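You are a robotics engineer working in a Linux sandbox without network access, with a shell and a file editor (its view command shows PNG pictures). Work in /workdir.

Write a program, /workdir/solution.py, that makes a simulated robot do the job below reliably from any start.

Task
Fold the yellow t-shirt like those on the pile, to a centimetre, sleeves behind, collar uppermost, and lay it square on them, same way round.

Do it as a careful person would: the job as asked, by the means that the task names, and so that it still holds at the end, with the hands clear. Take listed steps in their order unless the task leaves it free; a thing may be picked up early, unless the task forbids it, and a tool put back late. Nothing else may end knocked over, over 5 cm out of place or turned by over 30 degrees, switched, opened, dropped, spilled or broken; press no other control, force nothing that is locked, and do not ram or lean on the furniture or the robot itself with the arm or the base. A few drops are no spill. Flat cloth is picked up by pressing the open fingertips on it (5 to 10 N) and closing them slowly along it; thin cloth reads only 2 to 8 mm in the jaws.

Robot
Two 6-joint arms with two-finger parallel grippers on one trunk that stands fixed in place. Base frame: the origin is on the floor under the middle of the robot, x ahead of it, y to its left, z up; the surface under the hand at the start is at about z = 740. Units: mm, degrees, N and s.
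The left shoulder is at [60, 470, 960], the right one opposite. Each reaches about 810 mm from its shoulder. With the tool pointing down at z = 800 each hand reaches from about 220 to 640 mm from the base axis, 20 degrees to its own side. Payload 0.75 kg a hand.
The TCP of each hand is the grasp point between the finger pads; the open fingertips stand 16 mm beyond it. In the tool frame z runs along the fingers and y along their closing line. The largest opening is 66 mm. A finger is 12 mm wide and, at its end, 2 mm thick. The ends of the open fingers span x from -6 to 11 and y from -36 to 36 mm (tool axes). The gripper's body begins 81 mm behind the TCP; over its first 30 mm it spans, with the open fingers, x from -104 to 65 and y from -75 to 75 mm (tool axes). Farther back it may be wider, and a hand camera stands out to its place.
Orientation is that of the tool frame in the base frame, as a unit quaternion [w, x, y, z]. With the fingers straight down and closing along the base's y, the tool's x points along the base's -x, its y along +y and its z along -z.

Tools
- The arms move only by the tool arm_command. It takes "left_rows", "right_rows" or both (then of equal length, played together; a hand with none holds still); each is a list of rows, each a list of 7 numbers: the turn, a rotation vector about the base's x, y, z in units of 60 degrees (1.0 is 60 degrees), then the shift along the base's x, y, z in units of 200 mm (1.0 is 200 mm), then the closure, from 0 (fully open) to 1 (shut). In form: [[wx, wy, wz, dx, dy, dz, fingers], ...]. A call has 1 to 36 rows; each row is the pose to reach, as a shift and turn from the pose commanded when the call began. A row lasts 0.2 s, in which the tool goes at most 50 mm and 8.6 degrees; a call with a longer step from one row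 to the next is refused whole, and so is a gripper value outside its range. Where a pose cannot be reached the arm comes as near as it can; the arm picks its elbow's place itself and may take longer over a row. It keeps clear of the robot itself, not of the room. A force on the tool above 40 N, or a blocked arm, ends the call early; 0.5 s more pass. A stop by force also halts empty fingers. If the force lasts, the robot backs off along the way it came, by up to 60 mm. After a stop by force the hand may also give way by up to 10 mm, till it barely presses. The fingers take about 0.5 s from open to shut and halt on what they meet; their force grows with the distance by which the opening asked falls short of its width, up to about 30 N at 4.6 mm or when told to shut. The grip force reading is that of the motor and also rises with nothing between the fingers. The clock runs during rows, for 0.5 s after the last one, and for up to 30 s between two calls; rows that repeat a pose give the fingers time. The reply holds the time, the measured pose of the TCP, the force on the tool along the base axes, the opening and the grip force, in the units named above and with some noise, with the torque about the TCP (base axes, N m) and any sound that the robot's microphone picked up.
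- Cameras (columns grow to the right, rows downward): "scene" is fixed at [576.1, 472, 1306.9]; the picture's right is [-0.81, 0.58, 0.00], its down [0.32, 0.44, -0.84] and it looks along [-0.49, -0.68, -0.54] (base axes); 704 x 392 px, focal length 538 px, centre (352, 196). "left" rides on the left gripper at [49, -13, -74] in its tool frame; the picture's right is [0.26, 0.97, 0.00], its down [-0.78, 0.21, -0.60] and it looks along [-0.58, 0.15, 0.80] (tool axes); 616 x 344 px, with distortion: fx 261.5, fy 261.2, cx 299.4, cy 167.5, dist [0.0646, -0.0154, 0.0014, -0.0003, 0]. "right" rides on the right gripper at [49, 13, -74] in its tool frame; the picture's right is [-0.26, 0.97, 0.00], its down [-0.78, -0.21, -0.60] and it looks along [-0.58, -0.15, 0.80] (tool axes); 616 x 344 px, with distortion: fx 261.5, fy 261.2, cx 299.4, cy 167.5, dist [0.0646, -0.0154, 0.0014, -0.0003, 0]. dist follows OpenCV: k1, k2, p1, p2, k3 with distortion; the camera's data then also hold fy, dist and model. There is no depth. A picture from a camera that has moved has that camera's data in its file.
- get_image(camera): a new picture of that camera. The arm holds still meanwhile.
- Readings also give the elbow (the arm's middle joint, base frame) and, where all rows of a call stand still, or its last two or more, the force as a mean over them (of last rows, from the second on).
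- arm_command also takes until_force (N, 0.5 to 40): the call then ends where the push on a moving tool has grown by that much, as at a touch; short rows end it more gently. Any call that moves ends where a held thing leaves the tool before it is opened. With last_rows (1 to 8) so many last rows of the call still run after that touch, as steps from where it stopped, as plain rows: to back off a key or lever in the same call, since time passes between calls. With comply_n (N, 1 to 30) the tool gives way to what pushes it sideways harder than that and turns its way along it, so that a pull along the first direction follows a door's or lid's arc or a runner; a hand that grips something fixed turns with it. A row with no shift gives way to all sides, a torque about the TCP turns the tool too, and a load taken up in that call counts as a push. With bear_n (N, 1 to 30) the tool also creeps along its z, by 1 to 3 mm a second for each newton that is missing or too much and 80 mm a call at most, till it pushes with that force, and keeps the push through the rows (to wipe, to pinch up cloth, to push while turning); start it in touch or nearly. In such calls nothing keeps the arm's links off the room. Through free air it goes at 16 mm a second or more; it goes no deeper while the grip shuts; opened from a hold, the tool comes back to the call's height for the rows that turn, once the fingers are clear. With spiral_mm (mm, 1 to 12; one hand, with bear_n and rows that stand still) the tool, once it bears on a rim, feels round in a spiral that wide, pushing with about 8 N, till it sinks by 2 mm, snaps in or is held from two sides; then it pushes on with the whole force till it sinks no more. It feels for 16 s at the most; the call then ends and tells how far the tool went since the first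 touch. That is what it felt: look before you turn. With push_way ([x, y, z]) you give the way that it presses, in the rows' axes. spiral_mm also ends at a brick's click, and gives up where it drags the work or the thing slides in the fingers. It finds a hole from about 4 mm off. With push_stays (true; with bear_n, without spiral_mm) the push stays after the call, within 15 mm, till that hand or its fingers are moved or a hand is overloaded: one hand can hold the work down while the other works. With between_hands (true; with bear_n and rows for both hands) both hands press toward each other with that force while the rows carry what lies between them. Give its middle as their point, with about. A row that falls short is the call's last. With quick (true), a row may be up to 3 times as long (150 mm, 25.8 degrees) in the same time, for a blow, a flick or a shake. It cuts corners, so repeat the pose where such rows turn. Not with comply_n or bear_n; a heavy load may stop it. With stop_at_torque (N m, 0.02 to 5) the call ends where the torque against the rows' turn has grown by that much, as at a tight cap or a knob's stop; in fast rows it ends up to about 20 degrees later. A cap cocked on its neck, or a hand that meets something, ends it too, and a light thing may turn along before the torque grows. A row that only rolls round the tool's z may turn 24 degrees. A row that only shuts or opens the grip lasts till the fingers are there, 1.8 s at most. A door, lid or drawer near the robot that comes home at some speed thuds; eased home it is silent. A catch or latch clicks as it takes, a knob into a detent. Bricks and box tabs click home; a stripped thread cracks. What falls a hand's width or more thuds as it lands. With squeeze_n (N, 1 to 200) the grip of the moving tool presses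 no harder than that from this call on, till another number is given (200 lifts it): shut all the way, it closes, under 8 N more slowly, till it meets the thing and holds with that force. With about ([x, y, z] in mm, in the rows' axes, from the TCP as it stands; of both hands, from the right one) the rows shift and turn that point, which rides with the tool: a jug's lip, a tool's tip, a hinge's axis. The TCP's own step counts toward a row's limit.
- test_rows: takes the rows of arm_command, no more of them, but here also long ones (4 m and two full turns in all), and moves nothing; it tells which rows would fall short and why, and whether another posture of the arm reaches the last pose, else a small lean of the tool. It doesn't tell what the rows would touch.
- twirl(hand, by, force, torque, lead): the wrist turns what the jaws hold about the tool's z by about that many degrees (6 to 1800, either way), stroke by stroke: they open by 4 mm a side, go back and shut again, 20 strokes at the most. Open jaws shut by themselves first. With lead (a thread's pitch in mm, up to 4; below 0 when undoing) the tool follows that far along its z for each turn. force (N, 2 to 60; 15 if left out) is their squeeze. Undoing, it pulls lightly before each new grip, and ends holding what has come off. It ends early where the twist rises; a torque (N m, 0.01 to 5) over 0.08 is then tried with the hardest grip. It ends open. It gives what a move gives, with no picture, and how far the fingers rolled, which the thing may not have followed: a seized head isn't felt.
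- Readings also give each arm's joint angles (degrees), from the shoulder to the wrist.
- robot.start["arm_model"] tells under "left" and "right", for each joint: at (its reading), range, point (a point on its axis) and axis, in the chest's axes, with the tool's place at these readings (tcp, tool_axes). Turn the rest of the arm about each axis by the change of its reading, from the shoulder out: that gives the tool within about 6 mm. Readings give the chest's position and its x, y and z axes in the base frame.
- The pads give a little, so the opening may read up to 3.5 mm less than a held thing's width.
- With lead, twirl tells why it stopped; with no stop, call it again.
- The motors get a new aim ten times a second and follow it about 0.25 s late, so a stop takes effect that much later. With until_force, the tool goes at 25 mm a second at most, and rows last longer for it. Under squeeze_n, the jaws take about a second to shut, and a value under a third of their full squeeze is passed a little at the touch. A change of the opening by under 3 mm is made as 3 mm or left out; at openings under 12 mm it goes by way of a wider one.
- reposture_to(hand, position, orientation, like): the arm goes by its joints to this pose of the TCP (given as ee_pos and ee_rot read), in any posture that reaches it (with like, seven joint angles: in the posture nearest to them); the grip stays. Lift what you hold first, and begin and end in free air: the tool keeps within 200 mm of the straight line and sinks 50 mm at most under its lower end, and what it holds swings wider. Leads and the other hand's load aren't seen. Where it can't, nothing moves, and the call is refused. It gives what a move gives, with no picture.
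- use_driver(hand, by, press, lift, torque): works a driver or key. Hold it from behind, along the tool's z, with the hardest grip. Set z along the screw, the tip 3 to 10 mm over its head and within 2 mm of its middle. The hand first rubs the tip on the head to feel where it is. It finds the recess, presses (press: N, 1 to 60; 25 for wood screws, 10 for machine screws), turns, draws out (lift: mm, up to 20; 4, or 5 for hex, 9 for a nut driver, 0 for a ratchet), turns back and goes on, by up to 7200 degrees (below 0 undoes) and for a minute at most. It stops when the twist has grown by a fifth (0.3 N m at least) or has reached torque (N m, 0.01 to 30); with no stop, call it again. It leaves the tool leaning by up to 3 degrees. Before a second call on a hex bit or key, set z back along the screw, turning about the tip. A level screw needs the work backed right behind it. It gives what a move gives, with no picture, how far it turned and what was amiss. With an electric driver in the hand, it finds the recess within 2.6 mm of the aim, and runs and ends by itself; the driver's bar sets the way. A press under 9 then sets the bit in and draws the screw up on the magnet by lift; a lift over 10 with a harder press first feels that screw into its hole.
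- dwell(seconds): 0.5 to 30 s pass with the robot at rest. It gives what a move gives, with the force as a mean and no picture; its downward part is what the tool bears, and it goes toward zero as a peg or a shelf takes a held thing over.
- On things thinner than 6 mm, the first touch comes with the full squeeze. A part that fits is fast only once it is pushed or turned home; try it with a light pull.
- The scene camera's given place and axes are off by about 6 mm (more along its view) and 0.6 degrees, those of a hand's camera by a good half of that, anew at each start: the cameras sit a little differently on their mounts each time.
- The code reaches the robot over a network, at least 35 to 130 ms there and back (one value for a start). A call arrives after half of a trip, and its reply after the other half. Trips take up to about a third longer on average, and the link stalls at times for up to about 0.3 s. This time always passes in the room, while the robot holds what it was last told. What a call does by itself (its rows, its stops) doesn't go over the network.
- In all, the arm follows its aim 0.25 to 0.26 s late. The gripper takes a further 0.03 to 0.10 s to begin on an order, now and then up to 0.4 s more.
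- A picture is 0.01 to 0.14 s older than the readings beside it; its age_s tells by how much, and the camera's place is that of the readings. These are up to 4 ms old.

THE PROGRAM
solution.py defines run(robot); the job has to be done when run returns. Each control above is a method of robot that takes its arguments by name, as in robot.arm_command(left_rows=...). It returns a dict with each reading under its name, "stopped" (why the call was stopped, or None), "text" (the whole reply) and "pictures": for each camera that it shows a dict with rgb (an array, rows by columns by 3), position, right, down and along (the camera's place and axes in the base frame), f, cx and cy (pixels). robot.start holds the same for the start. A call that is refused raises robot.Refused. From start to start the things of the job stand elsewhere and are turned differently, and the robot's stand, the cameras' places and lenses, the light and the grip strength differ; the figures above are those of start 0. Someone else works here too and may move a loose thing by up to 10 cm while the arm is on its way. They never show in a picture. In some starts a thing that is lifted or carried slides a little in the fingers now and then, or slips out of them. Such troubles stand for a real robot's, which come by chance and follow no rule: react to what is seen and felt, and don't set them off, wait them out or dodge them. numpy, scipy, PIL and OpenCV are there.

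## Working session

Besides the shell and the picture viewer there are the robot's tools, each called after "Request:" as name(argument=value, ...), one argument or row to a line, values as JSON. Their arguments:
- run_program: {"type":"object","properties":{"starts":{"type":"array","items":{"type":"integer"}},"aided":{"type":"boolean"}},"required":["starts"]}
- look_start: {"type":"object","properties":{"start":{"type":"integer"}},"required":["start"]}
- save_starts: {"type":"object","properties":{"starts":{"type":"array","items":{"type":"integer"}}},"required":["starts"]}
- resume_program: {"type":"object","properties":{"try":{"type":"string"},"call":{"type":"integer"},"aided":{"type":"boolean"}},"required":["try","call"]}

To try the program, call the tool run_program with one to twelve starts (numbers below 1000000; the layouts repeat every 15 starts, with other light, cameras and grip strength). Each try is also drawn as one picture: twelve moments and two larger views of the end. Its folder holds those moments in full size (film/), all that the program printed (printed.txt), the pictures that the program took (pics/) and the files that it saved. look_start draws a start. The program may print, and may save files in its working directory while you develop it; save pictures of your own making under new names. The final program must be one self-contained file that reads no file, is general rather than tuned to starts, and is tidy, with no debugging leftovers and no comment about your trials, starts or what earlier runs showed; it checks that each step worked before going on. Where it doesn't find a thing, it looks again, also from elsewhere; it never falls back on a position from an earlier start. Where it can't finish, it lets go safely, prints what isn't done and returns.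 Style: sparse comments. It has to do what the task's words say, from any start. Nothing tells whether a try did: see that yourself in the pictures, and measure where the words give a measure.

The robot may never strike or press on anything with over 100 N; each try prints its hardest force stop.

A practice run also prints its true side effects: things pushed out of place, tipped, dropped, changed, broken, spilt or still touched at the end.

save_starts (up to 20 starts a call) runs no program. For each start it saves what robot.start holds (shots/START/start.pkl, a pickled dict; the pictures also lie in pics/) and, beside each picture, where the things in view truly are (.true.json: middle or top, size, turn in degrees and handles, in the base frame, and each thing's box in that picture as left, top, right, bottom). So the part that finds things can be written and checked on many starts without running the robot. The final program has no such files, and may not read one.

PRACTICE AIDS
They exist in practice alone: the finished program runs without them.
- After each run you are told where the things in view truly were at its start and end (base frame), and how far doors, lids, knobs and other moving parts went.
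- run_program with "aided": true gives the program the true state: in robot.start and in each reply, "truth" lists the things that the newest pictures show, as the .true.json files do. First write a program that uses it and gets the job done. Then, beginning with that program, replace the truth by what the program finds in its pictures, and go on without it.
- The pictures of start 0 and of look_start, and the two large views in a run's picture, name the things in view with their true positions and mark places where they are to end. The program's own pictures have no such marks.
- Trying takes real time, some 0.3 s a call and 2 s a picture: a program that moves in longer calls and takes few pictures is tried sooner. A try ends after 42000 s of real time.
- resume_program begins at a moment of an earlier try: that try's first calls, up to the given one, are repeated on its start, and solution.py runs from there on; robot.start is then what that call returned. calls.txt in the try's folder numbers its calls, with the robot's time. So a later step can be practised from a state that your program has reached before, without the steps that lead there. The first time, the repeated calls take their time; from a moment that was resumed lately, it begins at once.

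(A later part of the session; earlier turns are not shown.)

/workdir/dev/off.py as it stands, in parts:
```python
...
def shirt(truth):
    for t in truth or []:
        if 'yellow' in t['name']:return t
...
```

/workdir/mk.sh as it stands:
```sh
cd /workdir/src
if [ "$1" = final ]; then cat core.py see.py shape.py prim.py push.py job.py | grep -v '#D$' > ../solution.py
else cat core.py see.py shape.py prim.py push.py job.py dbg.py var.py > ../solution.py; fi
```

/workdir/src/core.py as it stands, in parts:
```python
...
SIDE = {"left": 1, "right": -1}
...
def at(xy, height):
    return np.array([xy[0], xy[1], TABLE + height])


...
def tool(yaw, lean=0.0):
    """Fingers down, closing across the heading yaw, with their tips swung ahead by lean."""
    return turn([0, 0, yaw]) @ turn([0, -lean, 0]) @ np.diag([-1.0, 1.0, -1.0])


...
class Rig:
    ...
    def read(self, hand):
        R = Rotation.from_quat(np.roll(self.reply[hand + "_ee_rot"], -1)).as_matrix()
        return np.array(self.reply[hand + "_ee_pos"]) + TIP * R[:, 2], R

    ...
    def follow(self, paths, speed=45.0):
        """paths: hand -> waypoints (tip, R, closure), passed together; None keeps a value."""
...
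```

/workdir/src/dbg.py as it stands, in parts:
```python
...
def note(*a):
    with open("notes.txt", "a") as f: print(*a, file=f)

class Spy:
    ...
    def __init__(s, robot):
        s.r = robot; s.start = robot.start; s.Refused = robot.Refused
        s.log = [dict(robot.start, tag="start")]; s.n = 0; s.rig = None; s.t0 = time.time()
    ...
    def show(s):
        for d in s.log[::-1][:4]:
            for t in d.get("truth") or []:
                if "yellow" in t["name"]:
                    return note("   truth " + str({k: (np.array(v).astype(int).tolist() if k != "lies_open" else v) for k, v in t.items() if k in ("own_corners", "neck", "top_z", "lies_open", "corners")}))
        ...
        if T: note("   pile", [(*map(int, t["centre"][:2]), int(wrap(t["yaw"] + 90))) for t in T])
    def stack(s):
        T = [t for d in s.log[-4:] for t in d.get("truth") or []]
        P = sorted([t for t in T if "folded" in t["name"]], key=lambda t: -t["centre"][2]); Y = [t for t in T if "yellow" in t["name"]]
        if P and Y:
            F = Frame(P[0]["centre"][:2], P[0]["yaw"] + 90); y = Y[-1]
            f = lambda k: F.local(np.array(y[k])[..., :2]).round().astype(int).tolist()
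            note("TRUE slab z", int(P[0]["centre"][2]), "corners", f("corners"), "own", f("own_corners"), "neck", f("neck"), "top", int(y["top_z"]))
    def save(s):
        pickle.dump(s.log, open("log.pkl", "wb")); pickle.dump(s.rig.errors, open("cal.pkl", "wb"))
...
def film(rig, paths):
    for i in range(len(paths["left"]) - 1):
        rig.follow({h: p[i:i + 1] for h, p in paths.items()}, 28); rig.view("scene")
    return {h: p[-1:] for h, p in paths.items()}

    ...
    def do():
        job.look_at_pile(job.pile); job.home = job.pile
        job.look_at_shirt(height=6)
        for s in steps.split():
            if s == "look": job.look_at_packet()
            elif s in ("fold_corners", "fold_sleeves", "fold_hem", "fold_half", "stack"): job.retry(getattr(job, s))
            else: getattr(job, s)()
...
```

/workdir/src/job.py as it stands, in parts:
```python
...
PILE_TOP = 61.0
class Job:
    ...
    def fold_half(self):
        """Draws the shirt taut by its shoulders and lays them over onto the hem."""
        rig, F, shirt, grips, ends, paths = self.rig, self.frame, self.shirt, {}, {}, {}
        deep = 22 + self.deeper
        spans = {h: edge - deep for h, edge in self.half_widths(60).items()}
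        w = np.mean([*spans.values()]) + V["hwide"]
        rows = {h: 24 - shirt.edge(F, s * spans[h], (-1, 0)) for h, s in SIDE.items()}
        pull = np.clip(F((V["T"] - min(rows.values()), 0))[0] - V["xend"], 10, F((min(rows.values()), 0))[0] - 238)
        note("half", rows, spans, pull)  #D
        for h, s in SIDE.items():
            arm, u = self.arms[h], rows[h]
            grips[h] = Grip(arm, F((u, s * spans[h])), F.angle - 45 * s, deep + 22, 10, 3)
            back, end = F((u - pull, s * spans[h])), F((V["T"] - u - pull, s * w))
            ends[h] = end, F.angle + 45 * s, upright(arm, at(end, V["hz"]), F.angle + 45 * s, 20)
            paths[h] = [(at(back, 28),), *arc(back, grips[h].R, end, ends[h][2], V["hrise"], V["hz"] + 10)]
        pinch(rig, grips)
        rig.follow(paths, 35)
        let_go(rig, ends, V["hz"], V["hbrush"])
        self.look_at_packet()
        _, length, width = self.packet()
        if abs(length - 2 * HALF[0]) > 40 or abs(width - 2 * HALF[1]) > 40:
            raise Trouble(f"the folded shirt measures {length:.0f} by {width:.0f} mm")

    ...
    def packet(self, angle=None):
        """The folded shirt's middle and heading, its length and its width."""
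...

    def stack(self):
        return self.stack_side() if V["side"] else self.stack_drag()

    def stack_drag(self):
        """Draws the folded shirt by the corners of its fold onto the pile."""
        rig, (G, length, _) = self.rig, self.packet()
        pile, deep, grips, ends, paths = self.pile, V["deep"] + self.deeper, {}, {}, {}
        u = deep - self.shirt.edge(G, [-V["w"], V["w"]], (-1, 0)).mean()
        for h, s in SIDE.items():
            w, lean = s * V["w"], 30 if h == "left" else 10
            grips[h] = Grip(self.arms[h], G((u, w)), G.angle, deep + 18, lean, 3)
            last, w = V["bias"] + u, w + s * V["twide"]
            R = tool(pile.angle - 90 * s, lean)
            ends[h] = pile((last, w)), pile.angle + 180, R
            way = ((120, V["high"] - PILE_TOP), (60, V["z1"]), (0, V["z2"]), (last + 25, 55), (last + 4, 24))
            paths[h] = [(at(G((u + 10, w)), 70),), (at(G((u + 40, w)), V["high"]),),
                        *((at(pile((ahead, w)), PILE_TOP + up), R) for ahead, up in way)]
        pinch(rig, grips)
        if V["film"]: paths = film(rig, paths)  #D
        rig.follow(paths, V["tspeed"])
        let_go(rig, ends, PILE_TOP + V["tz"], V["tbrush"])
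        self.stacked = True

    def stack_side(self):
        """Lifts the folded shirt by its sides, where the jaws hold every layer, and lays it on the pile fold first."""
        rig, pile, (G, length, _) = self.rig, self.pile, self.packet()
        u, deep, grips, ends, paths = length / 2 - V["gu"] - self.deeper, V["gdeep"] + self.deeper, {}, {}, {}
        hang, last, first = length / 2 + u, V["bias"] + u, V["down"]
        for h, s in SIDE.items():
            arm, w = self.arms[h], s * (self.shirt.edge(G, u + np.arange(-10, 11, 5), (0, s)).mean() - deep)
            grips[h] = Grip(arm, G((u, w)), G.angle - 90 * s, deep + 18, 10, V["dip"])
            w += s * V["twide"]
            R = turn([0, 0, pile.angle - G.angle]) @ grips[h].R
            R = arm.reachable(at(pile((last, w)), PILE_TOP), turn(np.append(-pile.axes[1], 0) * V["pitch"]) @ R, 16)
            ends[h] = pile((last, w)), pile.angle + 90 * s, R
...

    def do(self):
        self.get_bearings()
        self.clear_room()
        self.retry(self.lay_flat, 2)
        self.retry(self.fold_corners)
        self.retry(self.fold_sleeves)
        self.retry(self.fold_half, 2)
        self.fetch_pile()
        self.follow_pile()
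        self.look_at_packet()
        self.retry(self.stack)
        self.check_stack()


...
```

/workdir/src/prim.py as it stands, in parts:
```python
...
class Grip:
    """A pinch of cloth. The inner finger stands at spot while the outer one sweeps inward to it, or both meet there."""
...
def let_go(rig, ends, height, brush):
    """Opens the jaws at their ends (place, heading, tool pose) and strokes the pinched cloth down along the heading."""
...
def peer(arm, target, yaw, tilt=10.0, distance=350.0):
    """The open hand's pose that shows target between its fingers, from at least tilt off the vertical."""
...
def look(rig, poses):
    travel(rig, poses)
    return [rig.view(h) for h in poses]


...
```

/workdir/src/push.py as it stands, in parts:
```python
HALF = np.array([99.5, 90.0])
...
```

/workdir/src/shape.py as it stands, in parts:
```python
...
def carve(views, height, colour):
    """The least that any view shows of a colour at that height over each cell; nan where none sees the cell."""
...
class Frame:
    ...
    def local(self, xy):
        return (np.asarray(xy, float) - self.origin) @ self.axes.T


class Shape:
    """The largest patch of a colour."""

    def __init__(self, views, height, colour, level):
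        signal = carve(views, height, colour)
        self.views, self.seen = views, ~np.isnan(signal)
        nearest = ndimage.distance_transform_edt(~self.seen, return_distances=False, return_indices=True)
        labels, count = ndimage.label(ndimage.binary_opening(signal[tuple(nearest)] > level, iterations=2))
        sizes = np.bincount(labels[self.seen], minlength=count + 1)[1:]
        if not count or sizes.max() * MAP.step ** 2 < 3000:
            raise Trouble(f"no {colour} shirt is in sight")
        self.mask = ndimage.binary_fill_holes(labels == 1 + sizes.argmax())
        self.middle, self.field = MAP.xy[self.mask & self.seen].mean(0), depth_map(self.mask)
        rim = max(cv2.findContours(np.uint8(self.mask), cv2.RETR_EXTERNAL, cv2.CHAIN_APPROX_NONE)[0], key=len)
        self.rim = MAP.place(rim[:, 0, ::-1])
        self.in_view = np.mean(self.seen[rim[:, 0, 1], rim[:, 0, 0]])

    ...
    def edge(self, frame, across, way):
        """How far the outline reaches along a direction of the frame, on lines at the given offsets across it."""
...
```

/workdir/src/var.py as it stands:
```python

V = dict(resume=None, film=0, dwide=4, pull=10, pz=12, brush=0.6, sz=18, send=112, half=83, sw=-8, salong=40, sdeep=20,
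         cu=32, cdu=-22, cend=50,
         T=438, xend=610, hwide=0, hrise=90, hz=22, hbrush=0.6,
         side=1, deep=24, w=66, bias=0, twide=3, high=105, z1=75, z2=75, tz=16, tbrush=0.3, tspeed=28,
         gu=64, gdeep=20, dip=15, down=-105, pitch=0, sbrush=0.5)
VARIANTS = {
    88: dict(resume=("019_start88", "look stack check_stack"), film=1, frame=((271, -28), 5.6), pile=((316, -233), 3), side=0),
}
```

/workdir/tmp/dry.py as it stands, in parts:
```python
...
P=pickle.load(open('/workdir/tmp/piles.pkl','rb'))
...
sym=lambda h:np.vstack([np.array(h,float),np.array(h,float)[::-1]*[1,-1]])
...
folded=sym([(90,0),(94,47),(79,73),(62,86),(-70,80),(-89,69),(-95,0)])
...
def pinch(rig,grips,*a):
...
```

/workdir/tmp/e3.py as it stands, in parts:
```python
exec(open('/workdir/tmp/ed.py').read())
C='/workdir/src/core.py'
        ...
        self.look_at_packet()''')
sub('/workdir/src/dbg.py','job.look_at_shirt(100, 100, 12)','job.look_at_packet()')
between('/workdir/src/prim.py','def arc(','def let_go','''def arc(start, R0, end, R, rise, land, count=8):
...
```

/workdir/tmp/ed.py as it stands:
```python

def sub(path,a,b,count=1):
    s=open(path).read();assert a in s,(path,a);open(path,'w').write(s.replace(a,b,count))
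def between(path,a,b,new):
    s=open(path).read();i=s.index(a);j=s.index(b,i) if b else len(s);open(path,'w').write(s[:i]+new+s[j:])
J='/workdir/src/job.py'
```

View /workdir/tmp/c.png

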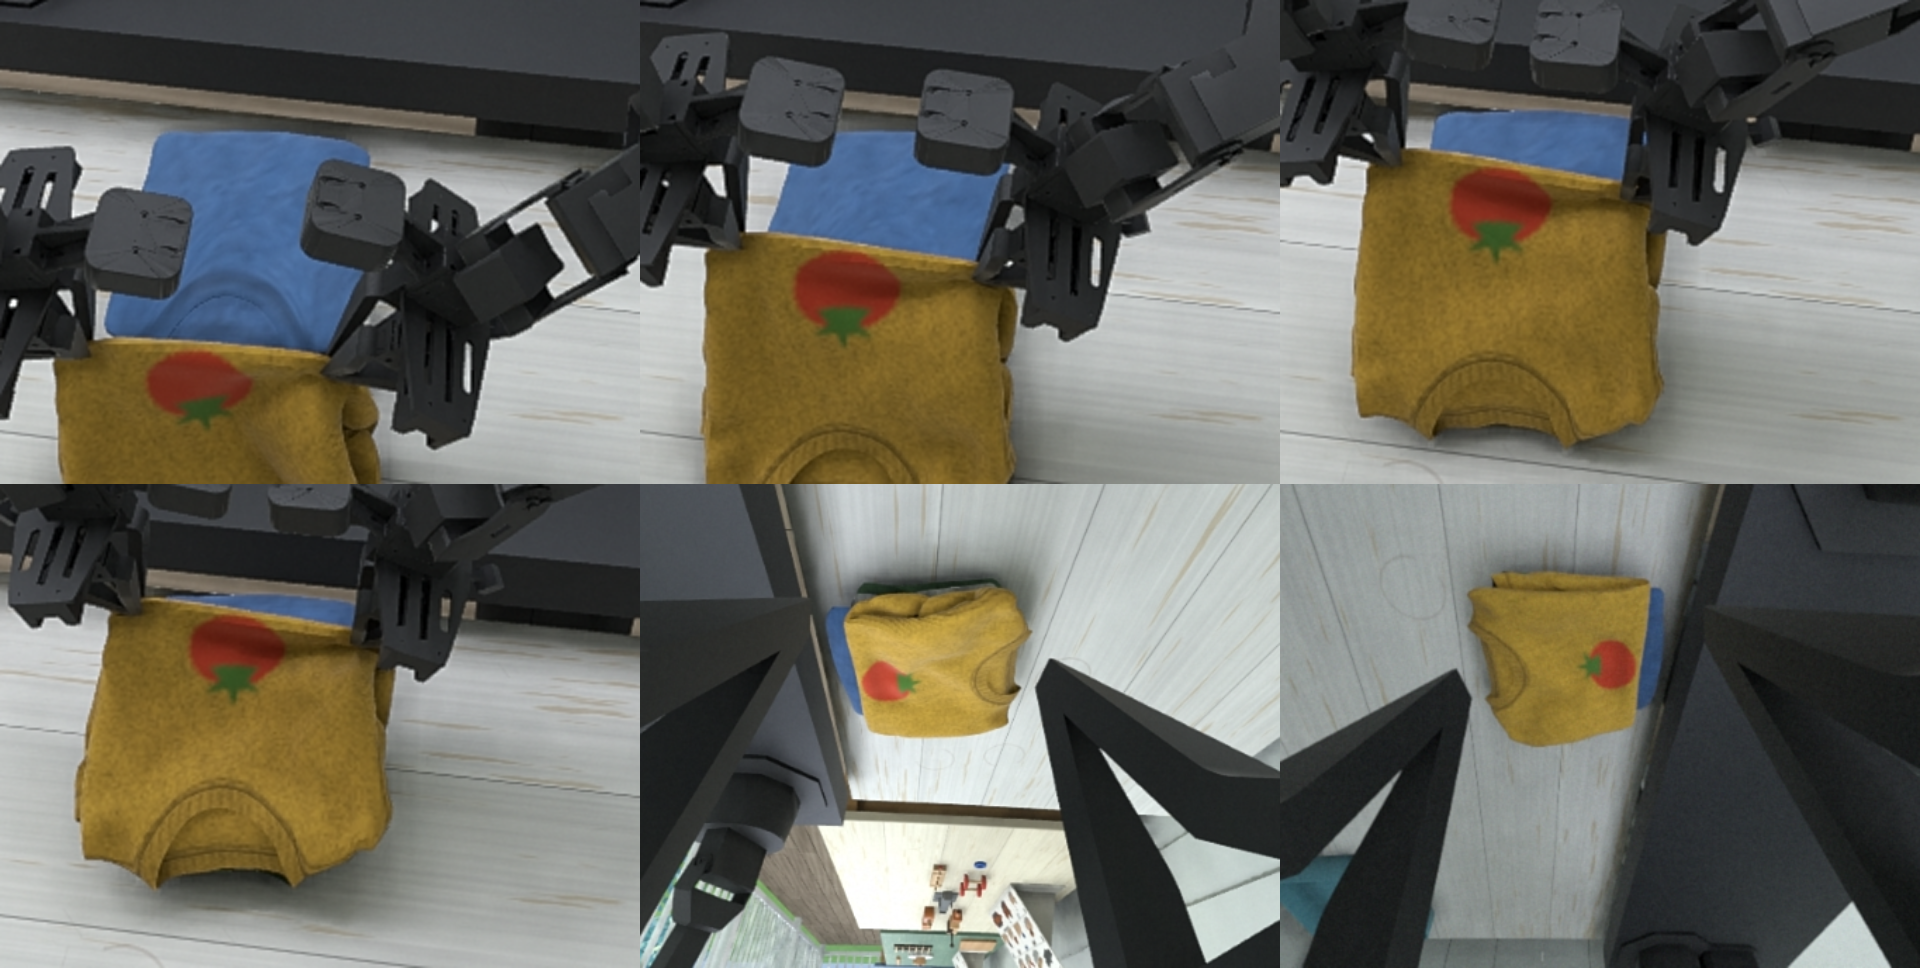

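```bash
cd /workdir; cp -r src old/src027; python - <<'EOP'
exec(open('/workdir/tmp/ed.py').read())
between(J,"    def stack(self):","    def do(self):",'''    def stack(self):
        """Draws the folded shirt by the corners of its fold onto the pile."""
        rig, (G, length, _) = self.rig, self.packet()
        pile, deep, grips, ends, paths = self.pile, V["deep"] + self.deeper, {}, {}, {}
        u = deep - self.shirt.edge(G, [-V["w"], V["w"]], (-1, 0)).mean()
        last, lift = V["bias"] + deep - HALF[0], V["lift"]
        way = ((140, -V["over"], V["high"] - PILE_TOP), (99, 0, lift), (50, 0, lift + 17), (0, 0, 30 + 0.75 * lift),
               (last + 25, 0, 36 + lift / 3), (last + 4, 0, 24))
        for h, s in SIDE.items():
            w, lean = s * V["w"], 30 if h == "left" else 10
            grips[h] = Grip(self.arms[h], G((u, w)), G.angle, deep + 18, lean, 3)
            R, wide = tool(pile.angle - 90 * s, lean), w + s * V["twide"]
            ends[h] = pile((last, wide)), pile.angle + 180, R
            paths[h] = [(at(G((u + 10, w)), 70),), (at(G((u + 40, w)), V["high"]),),
                        *((at(pile((ahead, wide + aside)), PILE_TOP + up), R) for ahead, aside, up in way)]
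        pinch(rig, grips)
        if V["film"]: paths = film(rig, paths)  #D
        rig.follow(paths, V["tspeed"])
        let_go(rig, ends, PILE_TOP + V["tz"], V["tbrush"])
        self.stacked = True

    def check_stack(self):
        rig, pile, arms = self.rig, self.pile, self.arms
        views = []
        for end in (-1, 1):
            views += look(rig, {h: peer(arms[h], at(pile((end * s * 85, 0)), 70), pile.angle - 90 * s, 24, 320)
                                for h, s in SIDE.items()})
        self.shirt = Shape(views, PILE_TOP + np.arange(-25, 36, 10), "yellow", 0.6)
        G, length, width = self.packet(pile.angle)
        self.outline = pile.local(self.shirt.rim[::4])
        note("STACK", pile.local(G.origin).round(), round(length), round(width), pile.origin.round(), round(pile.angle, 1)); SPY.show(); SPY.pile(); SPY.stack(self.shirt.rim)  #D
        print(f"stacked {length:.0f} by {width:.0f} mm, {np.linalg.norm(G.origin - pile.origin):.0f} mm off the pile's middle")

''')
sub('/workdir/src/shape.py','''    def __init__(self, views, height, colour, level):
        signal = carve(views, height, colour)''','''    def __init__(self, views, heights, colour, level):
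        signal = np.fmax.reduce([carve(views, height, colour) for height in np.ravel(heights)])''')
sub('/workdir/src/dbg.py','def stack(s):','def stack(s, rim):')
sub('/workdir/src/dbg.py','''"top", int(y["top_z"]))''','''"top", int(y["top_z"]))
            r = F.local(rim); note("BOX u", r[:, 0].min().round(), r[:, 0].max().round(), "w", r[:, 1].min().round(), r[:, 1].max().round(), "slab2", F.local(P[1]["centre"][:2]).round() if len(P) > 1 else "")''')
sub(J,"F.angle - 45 * s, deep + 22, 10, 3)","F.angle - 45 * s, deep + 22, 14, 3)")
open('/workdir/src/var.py','w').write('''
V = dict(resume=None, film=0, dwide=4, pull=10, pz=12, brush=0.6, sz=18, send=112, half=76, sw=-21, salong=40, sdeep=20,
         cu=32, cdu=-30, cend=36,
         T=448, xend=610, hwide=0, hrise=90, hz=22, hbrush=0.6,
         deep=24, w=64, bias=-2, twide=3, high=105, lift=90, over=0, tz=16, tbrush=0.3, tspeed=48)
VARIANTS = {
    112: dict(lift=60, over=30),
    113: dict(lift=90, tspeed=28),
    114: dict(lift=90, over=30, cend=26),
    115: dict(lift=120, tspeed=28, high=125),
    116: dict(lift=120, over=30, cend=26),
    117: dict(lift=90, high=125, hwide=4),
    118: dict(lift=60, cend=26),
    119: dict(lift=90, tspeed=28, over=30, hwide=4),
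    120: dict(lift=120, hwide=4),
    121: dict(lift=90, over=30, high=85, deep=18),
    122: dict(lift=120, tspeed=28, over=30, deep=18),
    123: dict(lift=90, high=125, cend=26, deep=18),
}
''')
EOP
grep -n "def between" -A8 tmp/ed.py; sh mk.sh; cat tmp/dry.py; cat tmp/show.py
```

```text
4:def between(path,a,b,new):
5-    s=open(path).read();i=s.index(a);j=s.index(b,i) if b else len(s);open(path,'w').write(s[:i]+new+s[j:])
6-J='/workdir/src/job.py'
import sys,os,pickle,inspect,numpy as np;sys.path[:0]=['/workdir','/workdir/dev']
P=pickle.load(open('/workdir/tmp/piles.pkl','rb'))
import solution as S
from mock import Mock
os.chdir('/workdir/tmp')
CENTRES={0:(336,7),1:(391,152),2:(317,79),3:(419,7),4:(433,-40),5:(381,-4),6:(433,173),7:(352,-69),8:(403,-7),9:(350,28),10:(425,-96),11:(390,34),12:(314,-13),13:(367,-86),14:(343,-44)}
BASKETS={0:(565,305),1:(625,430),2:(560,440),3:(550,290),4:(610,250),5:(555,320),6:(645,440),7:(570,270),8:(550,320),9:(575,385),10:(575,190),11:(610,250),12:(550,310),13:(585,270),14:(600,255)}
EDGE={1:225,5:215,6:262,10:240};END={1:-510,2:-490,6:-520,9:-540}
S.calibrate=lambda v,e:(e,100)
sym=lambda h:np.vstack([np.array(h,float),np.array(h,float)[::-1]*[1,-1]])
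heap=np.array([(8,112),(-68,80),(-62,55),(-125,-30),(-20,-100),(0,-118),(40,-98),(78,-80),(52,60)],float)
flat=sym([(12,0),(0,47),(40,115),(95,222),(165,187),(162,144),(385,144),(385,0)]);strip=sym([(12,0),(0,47),(25,88),(385,88),(385,0)])
flare=sym([(12,0),(0,47),(25,88),(220,90),(370,144),(385,0)]);flop=sym([(135,0),(130,210),(160,220),(200,144),(385,144),(385,0)]);unflop=sym([(95,0),(80,210),(165,187),(162,144),(385,144),(385,0)])
folded=sym([(90,0),(94,47),(79,73),(62,86),(-70,80),(-89,69),(-95,0)])
W={};cut=flat.copy();cut[6:10:3,1]*=0.55
def carve(views,h,c):
    if c=='yellow':return np.float32(S.MAP.draw(W['pile'](folded) if W['shirt'] is None else W['shirt']))
    if c=='blue':return np.float32(S.MAP.draw(W['pile'](folded)))
    x,y=np.moveaxis(S.MAP.xy,-1,0);b=BASKETS[W['lay']]
    if c=='tinted':return np.float32((x>b[0])&(y>b[1])|(x<EDGE.get(W['lay'],195))|(y<END.get(W['lay'],-600)))
    return np.zeros(S.MAP.shape,np.float32)
S.carve=carve
pinch0,push0,travel0=S.pinch,S.push,S.travel
def pinch(rig,grips,*a):
    pinch0(rig,grips,*a);st=inspect.stack();names=[f.function for f in st];job=st[1].frame.f_locals['self'];F=job.place
    if 'spread' in names:W['shirt']=F(flop-[80,0])
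    elif 'draw_out' in names:W['shirt']=F(flop+[20,0])
    elif 'turn_sleeves' in names:W['shirt']=F(unflop)
    elif 'fold_corners' in names:W['shirt']=F(np.vstack([cut[:8],flat[8:]]) if 'left' in grips else cut)
    elif 'fold_sleeves' in names:W['shirt']=F(np.vstack([strip[:5],cut[8:]]) if 'left' in grips else strip)
    elif 'fold_hem' in names:W['shirt']=F(np.vstack([strip[:5],flare[6:]]) if 'left' in grips else strip)
    elif 'fold_half' in names:W['shirt']=F(folded[::-1]*[-1.06,1]+[100,0])
    elif 'stack' in names:W['shirt']=None
def travel(rig,g):
    st=inspect.stack()
    if st[1].function=='comb':W['shirt']=st[1].frame.f_locals['self'].place(flat)
    travel0(rig,g)
def push(rig,h,a,b,f):
    push0(rig,h,a,b,f);p=complex(*W['pile'].origin);t=W['pile'].angle;side=round((f-t)/90)*90;half=90 if side%180 else 99.5
    for u in np.linspace(0,1,40):
        l=(a+u*(b-a)-p)/S.spin(t+side);pen=max(l.real+half,0);o=l.imag+3;ah=pen/(1+(o/60)**2);p+=ah*S.spin(t+side);t-=np.degrees(o*ah/60**2)
    W['pile']=S.Frame((p.real,p.imag),t);print(' %s:%s(%d,%d,%d)'%(inspect.stack()[2].function[:5],h[0],p.real,p.imag,t),end='')
S.pinch,S.push,S.travel=pinch,push,travel
for k in map(int,sys.argv[1:]):
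    print('==',k,P[k%15]);open('notes.txt','w');lay=W['lay']=k%15;S.which=lambda:k
    W['pile']=S.Frame(P[lay][:2],P[lay][2]);W['shirt']=S.Frame(CENTRES[lay],20)(heap+[15,0])
    m=Mock(lay,S);S.VARIANTS.clear();S.run(m);print(' t=%d'%m.st['t'])
import sys,re,os;sys.path.insert(0,'/workdir/dev')
from off import *
S=module(('core','see','shape'))
def load(run):
    L,V,arms=views_of(S,run);e=pickle.load(open(f'/workdir/runs/{run}/cal.pkl','rb'))
    for v in V:v.correct(e)
    return L,V
def marks(run):
    """(tag, last call number, line) for the notes that follow a survey"""
    out=[];n=0
    for l in open(f'/workdir/runs/{run}/notes.txt'):
        m=re.match(r'\[(\d+)\] t=',l)
        if m:n=int(m.group(1))
        elif re.match(r'hem |widths|packet|STACK|flat|cuffs',l):
            t=l.split()[0]
            if out and out[-1][1]==n:
                if t in('STACK','flat'):out[-1]=(t,n,l)
            else:out.append((t,n,l))
    return out
if __name__=='__main__':
    # show.py cols res tags run...   tags: comma list, with [i] selection e.g. hem,flat,widths-1,packet0,STACK
    ims=[];cols=int(sys.argv[1]);res=float(sys.argv[2])
    for run in sys.argv[4:]:
        L,V=load(run);M=marks(run)
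        for spec in sys.argv[3].split(','):
            tag,i=re.match(r'([A-Za-z]+)(-?\d*)',spec).groups();sel=[m for m in M if m[0]==tag]
            if i:sel=sel[int(i):][:1] or [None]
            for m in sel:
                if m is None:ims.append(np.zeros((9,9,3),np.uint8));continue
                t,n,l=m;W=[v for v in V if n-3<=v.n<=n+2 and v.camera!='scene'];h=8
                g={'widths':((230,-235),(670,235)) if os.environ.get('WIDE') else ((230,-135),(670,165)),'packet':((400,-140),(680,160))}.get(t,((220,-250),(700,250)));g=((220,-240),(440,250)) if os.environ.get('TOP') else g;g=g2=S.Grid(*g,res);tr=W[-1].truth
                if t=='packet':h=22
                if t=='STACK':
                    v=[float(x) for x in re.findall(r'-?\d+\.?\d*',l)];F=S.Frame(v[4:6],v[6]);h=80
                    g=S.Grid((-140,-150),(140,150),res);g2=S.Grid((-140,-150),(140,150),res);g2.xy=F(g.xy);tr=None
                im,px=annotate(mosaic(S,W,g2,h),g,tr,f'{run[9:]} {n}')
                if t=='STACK':cv2.rectangle(im,px([99.5,90]),px([-99.5,-90]),(255,0,0))
                ims.append(im)
    sheet(ims,cols,'/workdir/tmp/a.png')
```

```bash
cd /workdir; python - <<'EOP'
exec(open('/workdir/tmp/ed.py').read())
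sub('/workdir/tmp/dry.py',"F(folded[::-1]*[-1.06,1]+[100,0])","F(folded*[1.0,1]+[285,0])")
sub('/workdir/tmp/dry.py',"(25,88),(385,88),(385,0)]);\n" if False else "strip=sym([(12,0),(0,47),(25,88),(385,88),(385,0)])","strip=sym([(12,0),(0,47),(20,76),(385,76),(385,0)])")
sub('/workdir/tmp/show.py',"n-3<=v.n<=n+2","n-3<=v.n<=n+2")
EOP
timeout 560 python tmp/dry.py 112 113 114 115 116 117 118 119 120 121 122 123 2>&1 | cut -c1-260
```

```text
== 112 (444, -279, 27)
 clear:r(488,-353,25) fetch:r(425,-262,31) fetch:r(410,-226,12) fetch:r(408,-213,9)stacked 188 by 168 mm, 0 mm off the pile's middle
 retur:r(443,-289,29) t=272
== 113 (436, -234, -9)
 clear:r(410,-338,-6) fetch:r(391,-232,12)stacked 188 by 168 mm, 0 mm off the pile's middle
 retur:r(399,-264,13) retur:r(433,-257,9) retur:r(433,-233,-5) t=269
== 114 (341, -170, -16)
 clear:r(319,-167,0) clear:r(348,-273,28) clear:r(399,-357,29) fetch:r(366,-243,8)stacked 188 by 167 mm, 0 mm off the pile's middle
 retur:r(366,-176,-8) retur:r(342,-171,-13) t=289
== 115 (504, -377, 2)
 fetch:r(461,-279,33) fetch:r(441,-235,17)stacked 188 by 167 mm, 0 mm off the pile's middle
 retur:r(488,-344,20) retur:r(497,-381,6) t=256
== 116 (472, -287, 31)
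 clear:r(505,-350,23) fetch:r(436,-267,42) fetch:r(412,-211,4) fetch:r(414,-221,14)stacked 189 by 168 mm, 0 mm off the pile's middle
 retur:r(435,-214,21) retur:r(465,-282,24) t=282
== 117 (366, -243, 3)
 clear:r(355,-336,-7) fetch:r(348,-246,9)stacked 188 by 166 mm, 0 mm off the pile's middle
 t=237
== 118 (457, -324, -31)
 clear:r(503,-351,-29)   ROOM right 2 [ 609. -439.  809.] -15
   ROOM right 3 [ 606. -438.  799.] -39
   ROOM right 4 [ 604. -438.  789.] -22
   ROOM right 2 [ 601. -436.  768.] -20
   ROOM right 3 [ 600. -434.  768.] -40
   ROOM right 4 [ 600. -432.  768.] -15
 fetch:r(402,-280,-35) fetch:r(363,-262,-15) fetch:r(365,-227,7)stacked 188 by 166 mm, 0 mm off the pile's middle
 retur:r(383,-331,0) retur:r(392,-292,-22) retur:r(458,-327,-29) t=294
== 119 (353, -411, 0)
 fetch:r(346,-290,10) fetch:r(341,-269,16)stacked 187 by 169 mm, 0 mm off the pile's middle
 retur:r(347,-292,12) retur:r(352,-411,2) t=255
== 120 (333, -369, -3)
 fetch:r(333,-249,6)stacked 189 by 168 mm, 1 mm off the pile's middle
 retur:r(335,-372,0) t=234
== 121 (544, -160, 12)
 clear:r(568,-261,3) clear:r(572,-324,-1) fetch:r(562,-284,29) fetch:r(508,-193,21)stacked 187 by 168 mm, 0 mm off the pile's middle
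 retur:r(542,-181,18) retur:r(536,-159,15) t=284
== 122 (425, -164, 2)
 clear:r(431,-269,-6) clear:r(429,-316,-1) fetch:r(415,-221,13)stacked 187 by 167 mm, 0 mm off the pile's middle
 retur:r(412,-157,-1) t=263
== 123 (420, -316, -16)
 clear:r(414,-337,-14) fetch:r(403,-231,16)stacked 188 by 167 mm, 0 mm off the pile's middle
 retur:r(406,-317,-17) t=251
```

```bash
cd /workdir; python - <<'EOP'
exec(open('/workdir/tmp/ed.py').read())
sub(J,'''        way = ((140, -V["over"], V["high"] - PILE_TOP), (99,''','''        high = max(V["high"], 150 + G.local(pile((130, 0)))[0] - length / 2)
        note("high", round(high), G.local(pile((130, 0))).round())  #D
        way = ((130, -V["over"], high - PILE_TOP), (99,''')
EOP
sh mk.sh; timeout 200 python tmp/dry.py 121 2>&1 | cut -c1-260; grep high tmp/notes.txt
```

```text
== 121 (544, -160, 12)
 clear:r(568,-261,3) clear:r(572,-324,-1) fetch:r(562,-284,29) fetch:r(508,-193,21)stacked 187 by 168 mm, 0 mm off the pile's middle
 retur:r(542,-181,18) retur:r(536,-159,15) t=283
high 149 [  93. -172.]
```

Request:
run_program(
  starts=[112,113,114,115,116,117,118,119,120,121,122,123],
  aided=true,
)

```text
start 112: the program ran to its end; ended at 355 s after 188 calls; force stops 0; side effects: none; picture: runs/028_start112/film.png
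truly, at the start (base frame, mm): small yellow t-shirt middle [352.0, -69.0, 763.0], its own corners (two of the hem, then the upper outer ends) [[262.0, -82.0, 742.0], [328.0, -146.0, 755.0], [401.0, -161.0, 751.0], [324.0, 35.0, 741.0]], the middle of its top edge [457.0, -110.0, 754.0], 24% lying open; folded small t-shirt middle [444.0, -279.0, 791.0], turned -63.0 degrees; folded small t-shirt middle [441.0, -275.0, 770.0], turned -62.0 degrees; folded small t-shirt middle [439.0, -281.0, 750.0], turned -64.0 degrees
truly, at the end (base frame, mm): small yellow t-shirt middle [437.0, -287.0, 813.0], its own corners (two of the hem, then the upper outer ends) [[465.0, -272.0, 815.0], [480.0, -289.0, 813.0], [450.0, -304.0, 806.0], [477.0, -289.0, 831.0]], the middle of its top edge [518.0, -236.0, 795.0], 30% lying open; folded small t-shirt middle [425.0, -291.0, 791.0], turned -61.0 degrees; folded small t-shirt middle [423.0, -298.0, 770.0], turned -60.0 degrees; folded small t-shirt middle [421.0, -299.0, 750.0], turned -59.0 degrees
stacked 185 by 210 mm, 8 mm off the pile's middle

start 113: the program ran to its end; ended at 381 s after 206 calls; force stops 0; side effects: none; picture: runs/028_start113/film.png
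truly, at the start (base frame, mm): small yellow t-shirt middle [403.0, -7.0, 763.0], its own corners (two of the hem, then the upper outer ends) [[312.0, -12.0, 742.0], [371.0, -82.0, 755.0], [443.0, -103.0, 751.0], [384.0, 99.0, 741.0]], the middle of its top edge [503.0, -58.0, 754.0], 24% lying open; folded small t-shirt middle [436.0, -234.0, 791.0], turned -99.0 degrees; folded small t-shirt middle [437.0, -229.0, 770.0], turned -97.0 degrees; folded small t-shirt middle [430.0, -234.0, 750.0], turned -100.0 degrees
truly, at the end (base frame, mm): small yellow t-shirt middle [428.0, -242.0, 813.0], its own corners (two of the hem, then the upper outer ends) [[472.0, -230.0, 814.0], [439.0, -256.0, 810.0], [452.0, -232.0, 806.0], [474.0, -258.0, 820.0]], the middle of its top edge [531.0, -264.0, 802.0], 32% lying open; folded small t-shirt middle [433.0, -239.0, 791.0], turned -98.0 degrees; folded small t-shirt middle [435.0, -241.0, 770.0], turned -96.0 degrees; folded small t-shirt middle [428.0, -242.0, 750.0], turned -99.0 degrees
comb: the shirt doesn't lie flat
stacked 198 by 204 mm, 7 mm off the pile's middle

start 114: the program ran to its end; ended at 477 s after 257 calls; force stops 0; side effects: none; picture: runs/028_start114/film.png
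truly, at the start (base frame, mm): small yellow t-shirt middle [350.0, 28.0, 763.0], its own corners (two of the hem, then the upper outer ends) [[259.0, 19.0, 742.0], [322.0, -47.0, 755.0], [395.0, -65.0, 751.0], [327.0, 133.0, 741.0]], the middle of its top edge [453.0, -17.0, 754.0], 24% lying open; folded small t-shirt middle [341.0, -170.0, 791.0], turned -106.0 degrees; folded small t-shirt middle [341.0, -166.0, 770.0], turned -105.0 degrees; folded small t-shirt middle [334.0, -170.0, 750.0], turned -107.0 degrees
truly, at the end (base frame, mm): small yellow t-shirt middle [343.0, -179.0, 814.0], its own corners (two of the hem, then the upper outer ends) [[391.0, -189.0, 809.0], [372.0, -233.0, 817.0], [372.0, -175.0, 809.0], [366.0, -224.0, 826.0]], the middle of its top edge [441.0, -184.0, 809.0], 30% lying open; folded small t-shirt middle [354.0, -179.0, 791.0], turned -104.0 degrees; folded small t-shirt middle [352.0, -182.0, 770.0], turned -104.0 degrees; folded small t-shirt middle [351.0, -183.0, 750.0], turned -105.0 degrees
comb: the shirt doesn't lie flat
comb: the shirt doesn't lie flat
lay_flat: comb failed
stacked 186 by 206 mm, 7 mm off the pile's middle

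start 115: the program ran to its end; ended at 360 s after 192 calls; force stops 0; side effects: none; picture: runs/028_start115/film.png
truly, at the start (base frame, mm): small yellow t-shirt middle [425.0, -96.0, 763.0], its own corners (two of the hem, then the upper outer ends) [[334.0, -102.0, 742.0], [394.0, -171.0, 755.0], [466.0, -192.0, 751.0], [406.0, 9.0, 741.0]], the middle of its top edge [525.0, -146.0, 754.0], 24% lying open; folded small t-shirt middle [504.0, -377.0, 791.0], turned -88.0 degrees; folded small t-shirt middle [505.0, -371.0, 770.0], turned -87.0 degrees; folded small t-shirt middle [500.0, -378.0, 750.0], turned -90.0 degrees
truly, at the end (base frame, mm): small yellow t-shirt middle [505.0, -384.0, 813.0], its own corners (two of the hem, then the upper outer ends) [[556.0, -373.0, 809.0], [555.0, -404.0, 809.0], [530.0, -347.0, 810.0], [552.0, -410.0, 815.0]], the middle of its top edge [602.0, -376.0, 807.0], 30% lying open; folded small t-shirt middle [514.0, -382.0, 791.0], turned -85.0 degrees; folded small t-shirt middle [516.0, -377.0, 770.0], turned -84.0 degrees; folded small t-shirt middle [510.0, -376.0, 750.0], turned -86.0 degrees
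stacked 189 by 205 mm, 10 mm off the pile's middle

start 116: the program ran to its end; ended at 363 s after 194 calls; force stops 0; side effects: none; picture: runs/028_start116/film.png
truly, at the start (base frame, mm): small yellow t-shirt middle [390.0, 34.0, 763.0], its own corners (two of the hem, then the upper outer ends) [[299.0, 42.0, 742.0], [348.0, -35.0, 755.0], [416.0, -67.0, 751.0], [387.0, 141.0, 741.0]], the middle of its top edge [482.0, -31.0, 754.0], 24% lying open; folded small t-shirt middle [472.0, -287.0, 791.0], turned -59.0 degrees; folded small t-shirt middle [468.0, -286.0, 770.0], turned -58.0 degrees; folded small t-shirt middle [467.0, -293.0, 750.0], turned -61.0 degrees
truly, at the end (base frame, mm): small yellow t-shirt middle [472.0, -277.0, 812.0], its own corners (two of the hem, then the upper outer ends) [[513.0, -271.0, 809.0], [525.0, -291.0, 809.0], [490.0, -296.0, 805.0], [523.0, -238.0, 812.0]], the middle of its top edge [556.0, -217.0, 802.0], 33% lying open; folded small t-shirt middle [474.0, -272.0, 791.0], turned -64.0 degrees; folded small t-shirt middle [471.0, -274.0, 770.0], turned -63.0 degrees; folded small t-shirt middle [467.0, -274.0, 750.0], turned -64.0 degrees
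stacked 200 by 213 mm, 6 mm off the pile's middle

start 117: the program ran to its end; ended at 386 s after 216 calls; force stops 0; side effects: none; picture: runs/028_start117/film.png
truly, at the start (base frame, mm): small yellow t-shirt middle [314.0, -13.0, 763.0], its own corners (two of the hem, then the upper outer ends) [[234.0, -56.0, 742.0], [318.0, -94.0, 755.0], [392.0, -82.0, 751.0], [252.0, 75.0, 741.0]], the middle of its top edge [426.0, -15.0, 754.0], 24% lying open; folded small t-shirt middle [366.0, -243.0, 791.0], turned -87.0 degrees; folded small t-shirt middle [367.0, -236.0, 770.0], turned -86.0 degrees; folded small t-shirt middle [362.0, -244.0, 750.0], turned -89.0 degrees; shallow washing basket middle [670.0, 445.0, 767.0], turned -84.0 degrees
truly, at the end (base frame, mm): small yellow t-shirt middle [355.0, -231.0, 813.0], its own corners (two of the hem, then the upper outer ends) [[400.0, -215.0, 809.0], [392.0, -245.0, 813.0], [357.0, -215.0, 808.0], [385.0, -209.0, 822.0]], the middle of its top edge [447.0, -183.0, 803.0], 31% lying open; folded small t-shirt middle [365.0, -231.0, 791.0], turned -79.0 degrees; folded small t-shirt middle [366.0, -226.0, 770.0], turned -79.0 degrees; folded small t-shirt middle [362.0, -229.0, 750.0], turned -81.0 degrees
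comb: the shirt's body doesn't lie open and face down
comb: the shirt's body doesn't lie open and face down
lay_flat: comb failed
stacked 199 by 212 mm, 9 mm off the pile's middle

start 118: the program ran to its end; ended at 368 s after 200 calls; force stops 0; side effects: none; picture: runs/028_start118/film.png
truly, at the start (base frame, mm): small yellow t-shirt middle [367.0, -86.0, 763.0], its own corners (two of the hem, then the upper outer ends) [[276.0, -89.0, 742.0], [334.0, -160.0, 755.0], [406.0, -183.0, 751.0], [352.0, 20.0, 741.0]], the middle of its top edge [467.0, -139.0, 754.0], 24% lying open; folded small t-shirt middle [457.0, -324.0, 791.0], turned -121.0 degrees; folded small t-shirt middle [455.0, -320.0, 770.0], turned -120.0 degrees; folded small t-shirt middle [446.0, -320.0, 750.0], turned -123.0 degrees
truly, at the end (base frame, mm): small yellow t-shirt middle [448.0, -325.0, 813.0], its own corners (two of the hem, then the upper outer ends) [[475.0, -344.0, 813.0], [464.0, -374.0, 815.0], [497.0, -319.0, 810.0], [463.0, -370.0, 821.0]], the middle of its top edge [528.0, -378.0, 801.0], 29% lying open; folded small t-shirt middle [437.0, -320.0, 791.0], turned -119.0 degrees; folded small t-shirt middle [438.0, -320.0, 770.0], turned -114.0 degrees; folded small t-shirt middle [438.0, -321.0, 750.0], turned -113.0 degrees
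stacked 190 by 195 mm, 5 mm off the pile's middle

start 119: the program ran to its end; ended at 346 s after 192 calls; force stops 0; side effects: none; picture: runs/028_start119/film.png
truly, at the start (base frame, mm): small yellow t-shirt middle [343.0, -44.0, 763.0], its own corners (two of the hem, then the upper outer ends) [[254.0, -27.0, 742.0], [295.0, -109.0, 755.0], [359.0, -147.0, 751.0], [352.0, 63.0, 741.0]], the middle of its top edge [428.0, -118.0, 754.0], 24% lying open; folded small t-shirt middle [353.0, -411.0, 791.0], turned -90.0 degrees; folded small t-shirt middle [354.0, -406.0, 770.0], turned -89.0 degrees; folded small t-shirt middle [349.0, -412.0, 750.0], turned -92.0 degrees
truly, at the end (base frame, mm): small yellow t-shirt middle [346.0, -416.0, 814.0], its own corners (two of the hem, then the upper outer ends) [[386.0, -424.0, 814.0], [401.0, -433.0, 814.0], [334.0, -440.0, 805.0], [382.0, -459.0, 824.0]], the middle of its top edge [442.0, -408.0, 808.0], 28% lying open; folded small t-shirt middle [354.0, -414.0, 791.0], turned -90.0 degrees; folded small t-shirt middle [355.0, -409.0, 770.0], turned -89.0 degrees; folded small t-shirt middle [351.0, -410.0, 750.0], turned -90.0 degrees
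comb: the shirt doesn't lie flat
stacked 191 by 197 mm, 8 mm off the pile's middle

start 120: the program ran to its end; ended at 310 s after 178 calls; force stops 0; side effects: none; picture: runs/028_start120/film.png
truly, at the start (base frame, mm): small yellow t-shirt middle [336.0, 7.0, 763.0], its own corners (two of the hem, then the upper outer ends) [[245.0, 19.0, 742.0], [291.0, -60.0, 755.0], [357.0, -94.0, 751.0], [338.0, 114.0, 741.0]], the middle of its top edge [425.0, -61.0, 754.0], 24% lying open; folded small t-shirt middle [333.0, -369.0, 791.0], turned -93.0 degrees; folded small t-shirt middle [334.0, -365.0, 770.0], turned -92.0 degrees; folded small t-shirt middle [328.0, -370.0, 750.0], turned -94.0 degrees
truly, at the end (base frame, mm): small yellow t-shirt middle [324.0, -382.0, 814.0], its own corners (two of the hem, then the upper outer ends) [[382.0, -387.0, 809.0], [376.0, -383.0, 814.0], [319.0, -365.0, 806.0], [369.0, -386.0, 824.0]], the middle of its top edge [414.0, -364.0, 811.0], 29% lying open; folded small t-shirt middle [334.0, -378.0, 791.0], turned -88.0 degrees; folded small t-shirt middle [335.0, -372.0, 770.0], turned -87.0 degrees; folded small t-shirt middle [332.0, -374.0, 750.0], turned -89.0 degrees
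stacked 192 by 206 mm, 9 mm off the pile's middle

start 121: the program ran to its end; ended at 342 s after 186 calls; force stops 0; side effects: none; picture: runs/028_start121/film.png
truly, at the start (base frame, mm): small yellow t-shirt middle [391.0, 152.0, 763.0], its own corners (two of the hem, then the upper outer ends) [[305.0, 124.0, 742.0], [381.0, 72.0, 755.0], [456.0, 70.0, 751.0], [347.0, 250.0, 741.0]], the middle of its top edge [501.0, 129.0, 754.0], 24% lying open; folded small t-shirt middle [544.0, -160.0, 791.0], turned -78.0 degrees; folded small t-shirt middle [544.0, -151.0, 770.0], turned -77.0 degrees; folded small t-shirt middle [540.0, -159.0, 750.0], turned -80.0 degrees
truly, at the end (base frame, mm): small yellow t-shirt middle [532.0, 12.0, 755.0], its own corners (two of the hem, then the upper outer ends) [[559.0, 20.0, 748.0], [554.0, 13.0, 750.0], [519.0, 10.0, 746.0], [563.0, -20.0, 760.0]], the middle of its top edge [635.0, 12.0, 742.0], 29% lying open; folded small t-shirt middle [553.0, -174.0, 791.0], turned -77.0 degrees; folded small t-shirt middle [551.0, -173.0, 770.0], turned -79.0 degrees; folded small t-shirt middle [546.0, -178.0, 750.0], turned -82.0 degrees
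comb: the shirt doesn't lie flat
Not done: the pile can't be brought into reach of both hands

start 122: the program ran to its end; ended at 413 s after 229 calls; force stops 0; side effects: none; picture: runs/028_start122/film.png
truly, at the start (base frame, mm): small yellow t-shirt middle [317.0, 79.0, 763.0], its own corners (two of the hem, then the upper outer ends) [[234.0, 42.0, 742.0], [315.0, -1.0, 755.0], [390.0, 5.0, 751.0], [262.0, 172.0, 741.0]], the middle of its top edge [429.0, 68.0, 754.0], 24% lying open; folded small t-shirt middle [425.0, -164.0, 791.0], turned -88.0 degrees; folded small t-shirt middle [426.0, -157.0, 770.0], turned -87.0 degrees; folded small t-shirt middle [421.0, -165.0, 750.0], turned -90.0 degrees
truly, at the end (base frame, mm): small yellow t-shirt middle [417.0, -155.0, 811.0], its own corners (two of the hem, then the upper outer ends) [[469.0, -149.0, 809.0], [443.0, -202.0, 811.0], [427.0, -229.0, 811.0], [464.0, -156.0, 813.0]], the middle of its top edge [525.0, -147.0, 799.0], 31% lying open; folded small t-shirt middle [418.0, -167.0, 791.0], turned -100.0 degrees; folded small t-shirt middle [416.0, -162.0, 770.0], turned -100.0 degrees; folded small t-shirt middle [415.0, -163.0, 750.0], turned -101.0 degrees
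comb: the shirt doesn't lie flat
stacked 203 by 201 mm, 15 mm off the pile's middle

start 123: the program ran to its end; ended at 435 s after 238 calls; force stops 2, the hardest at 53 N; side effects: none; picture: runs/028_start123/film.png
truly, at the start (base frame, mm): small yellow t-shirt middle [419.0, 7.0, 763.0], its own corners (two of the hem, then the upper outer ends) [[330.0, 26.0, 742.0], [369.0, -57.0, 755.0], [433.0, -96.0, 751.0], [430.0, 114.0, 741.0]], the middle of its top edge [503.0, -68.0, 754.0], 24% lying open; folded small t-shirt middle [420.0, -316.0, 791.0], turned -106.0 degrees; folded small t-shirt middle [419.0, -312.0, 770.0], turned -105.0 degrees; folded small t-shirt middle [412.0, -317.0, 750.0], turned -107.0 degrees
truly, at the end (base frame, mm): small yellow t-shirt middle [540.0, 35.0, 754.0], its own corners (two of the hem, then the upper outer ends) [[575.0, 61.0, 750.0], [580.0, 39.0, 757.0], [552.0, 81.0, 748.0], [542.0, 2.0, 770.0]], the middle of its top edge [630.0, 75.0, 744.0], 26% lying open; folded small t-shirt middle [419.0, -307.0, 791.0], turned -100.0 degrees; folded small t-shirt middle [420.0, -307.0, 770.0], turned -100.0 degrees; folded small t-shirt middle [415.0, -307.0, 750.0], turned -102.0 degrees
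turn_sleeves: the left hand caught no cloth
comb: the shirt doesn't lie flat
stack: the force on the tool passed its limit at 40 N
stack: the force on the tool passed its limit at 53 N
stack: the held thing left the tool
Not done: stack failed
```

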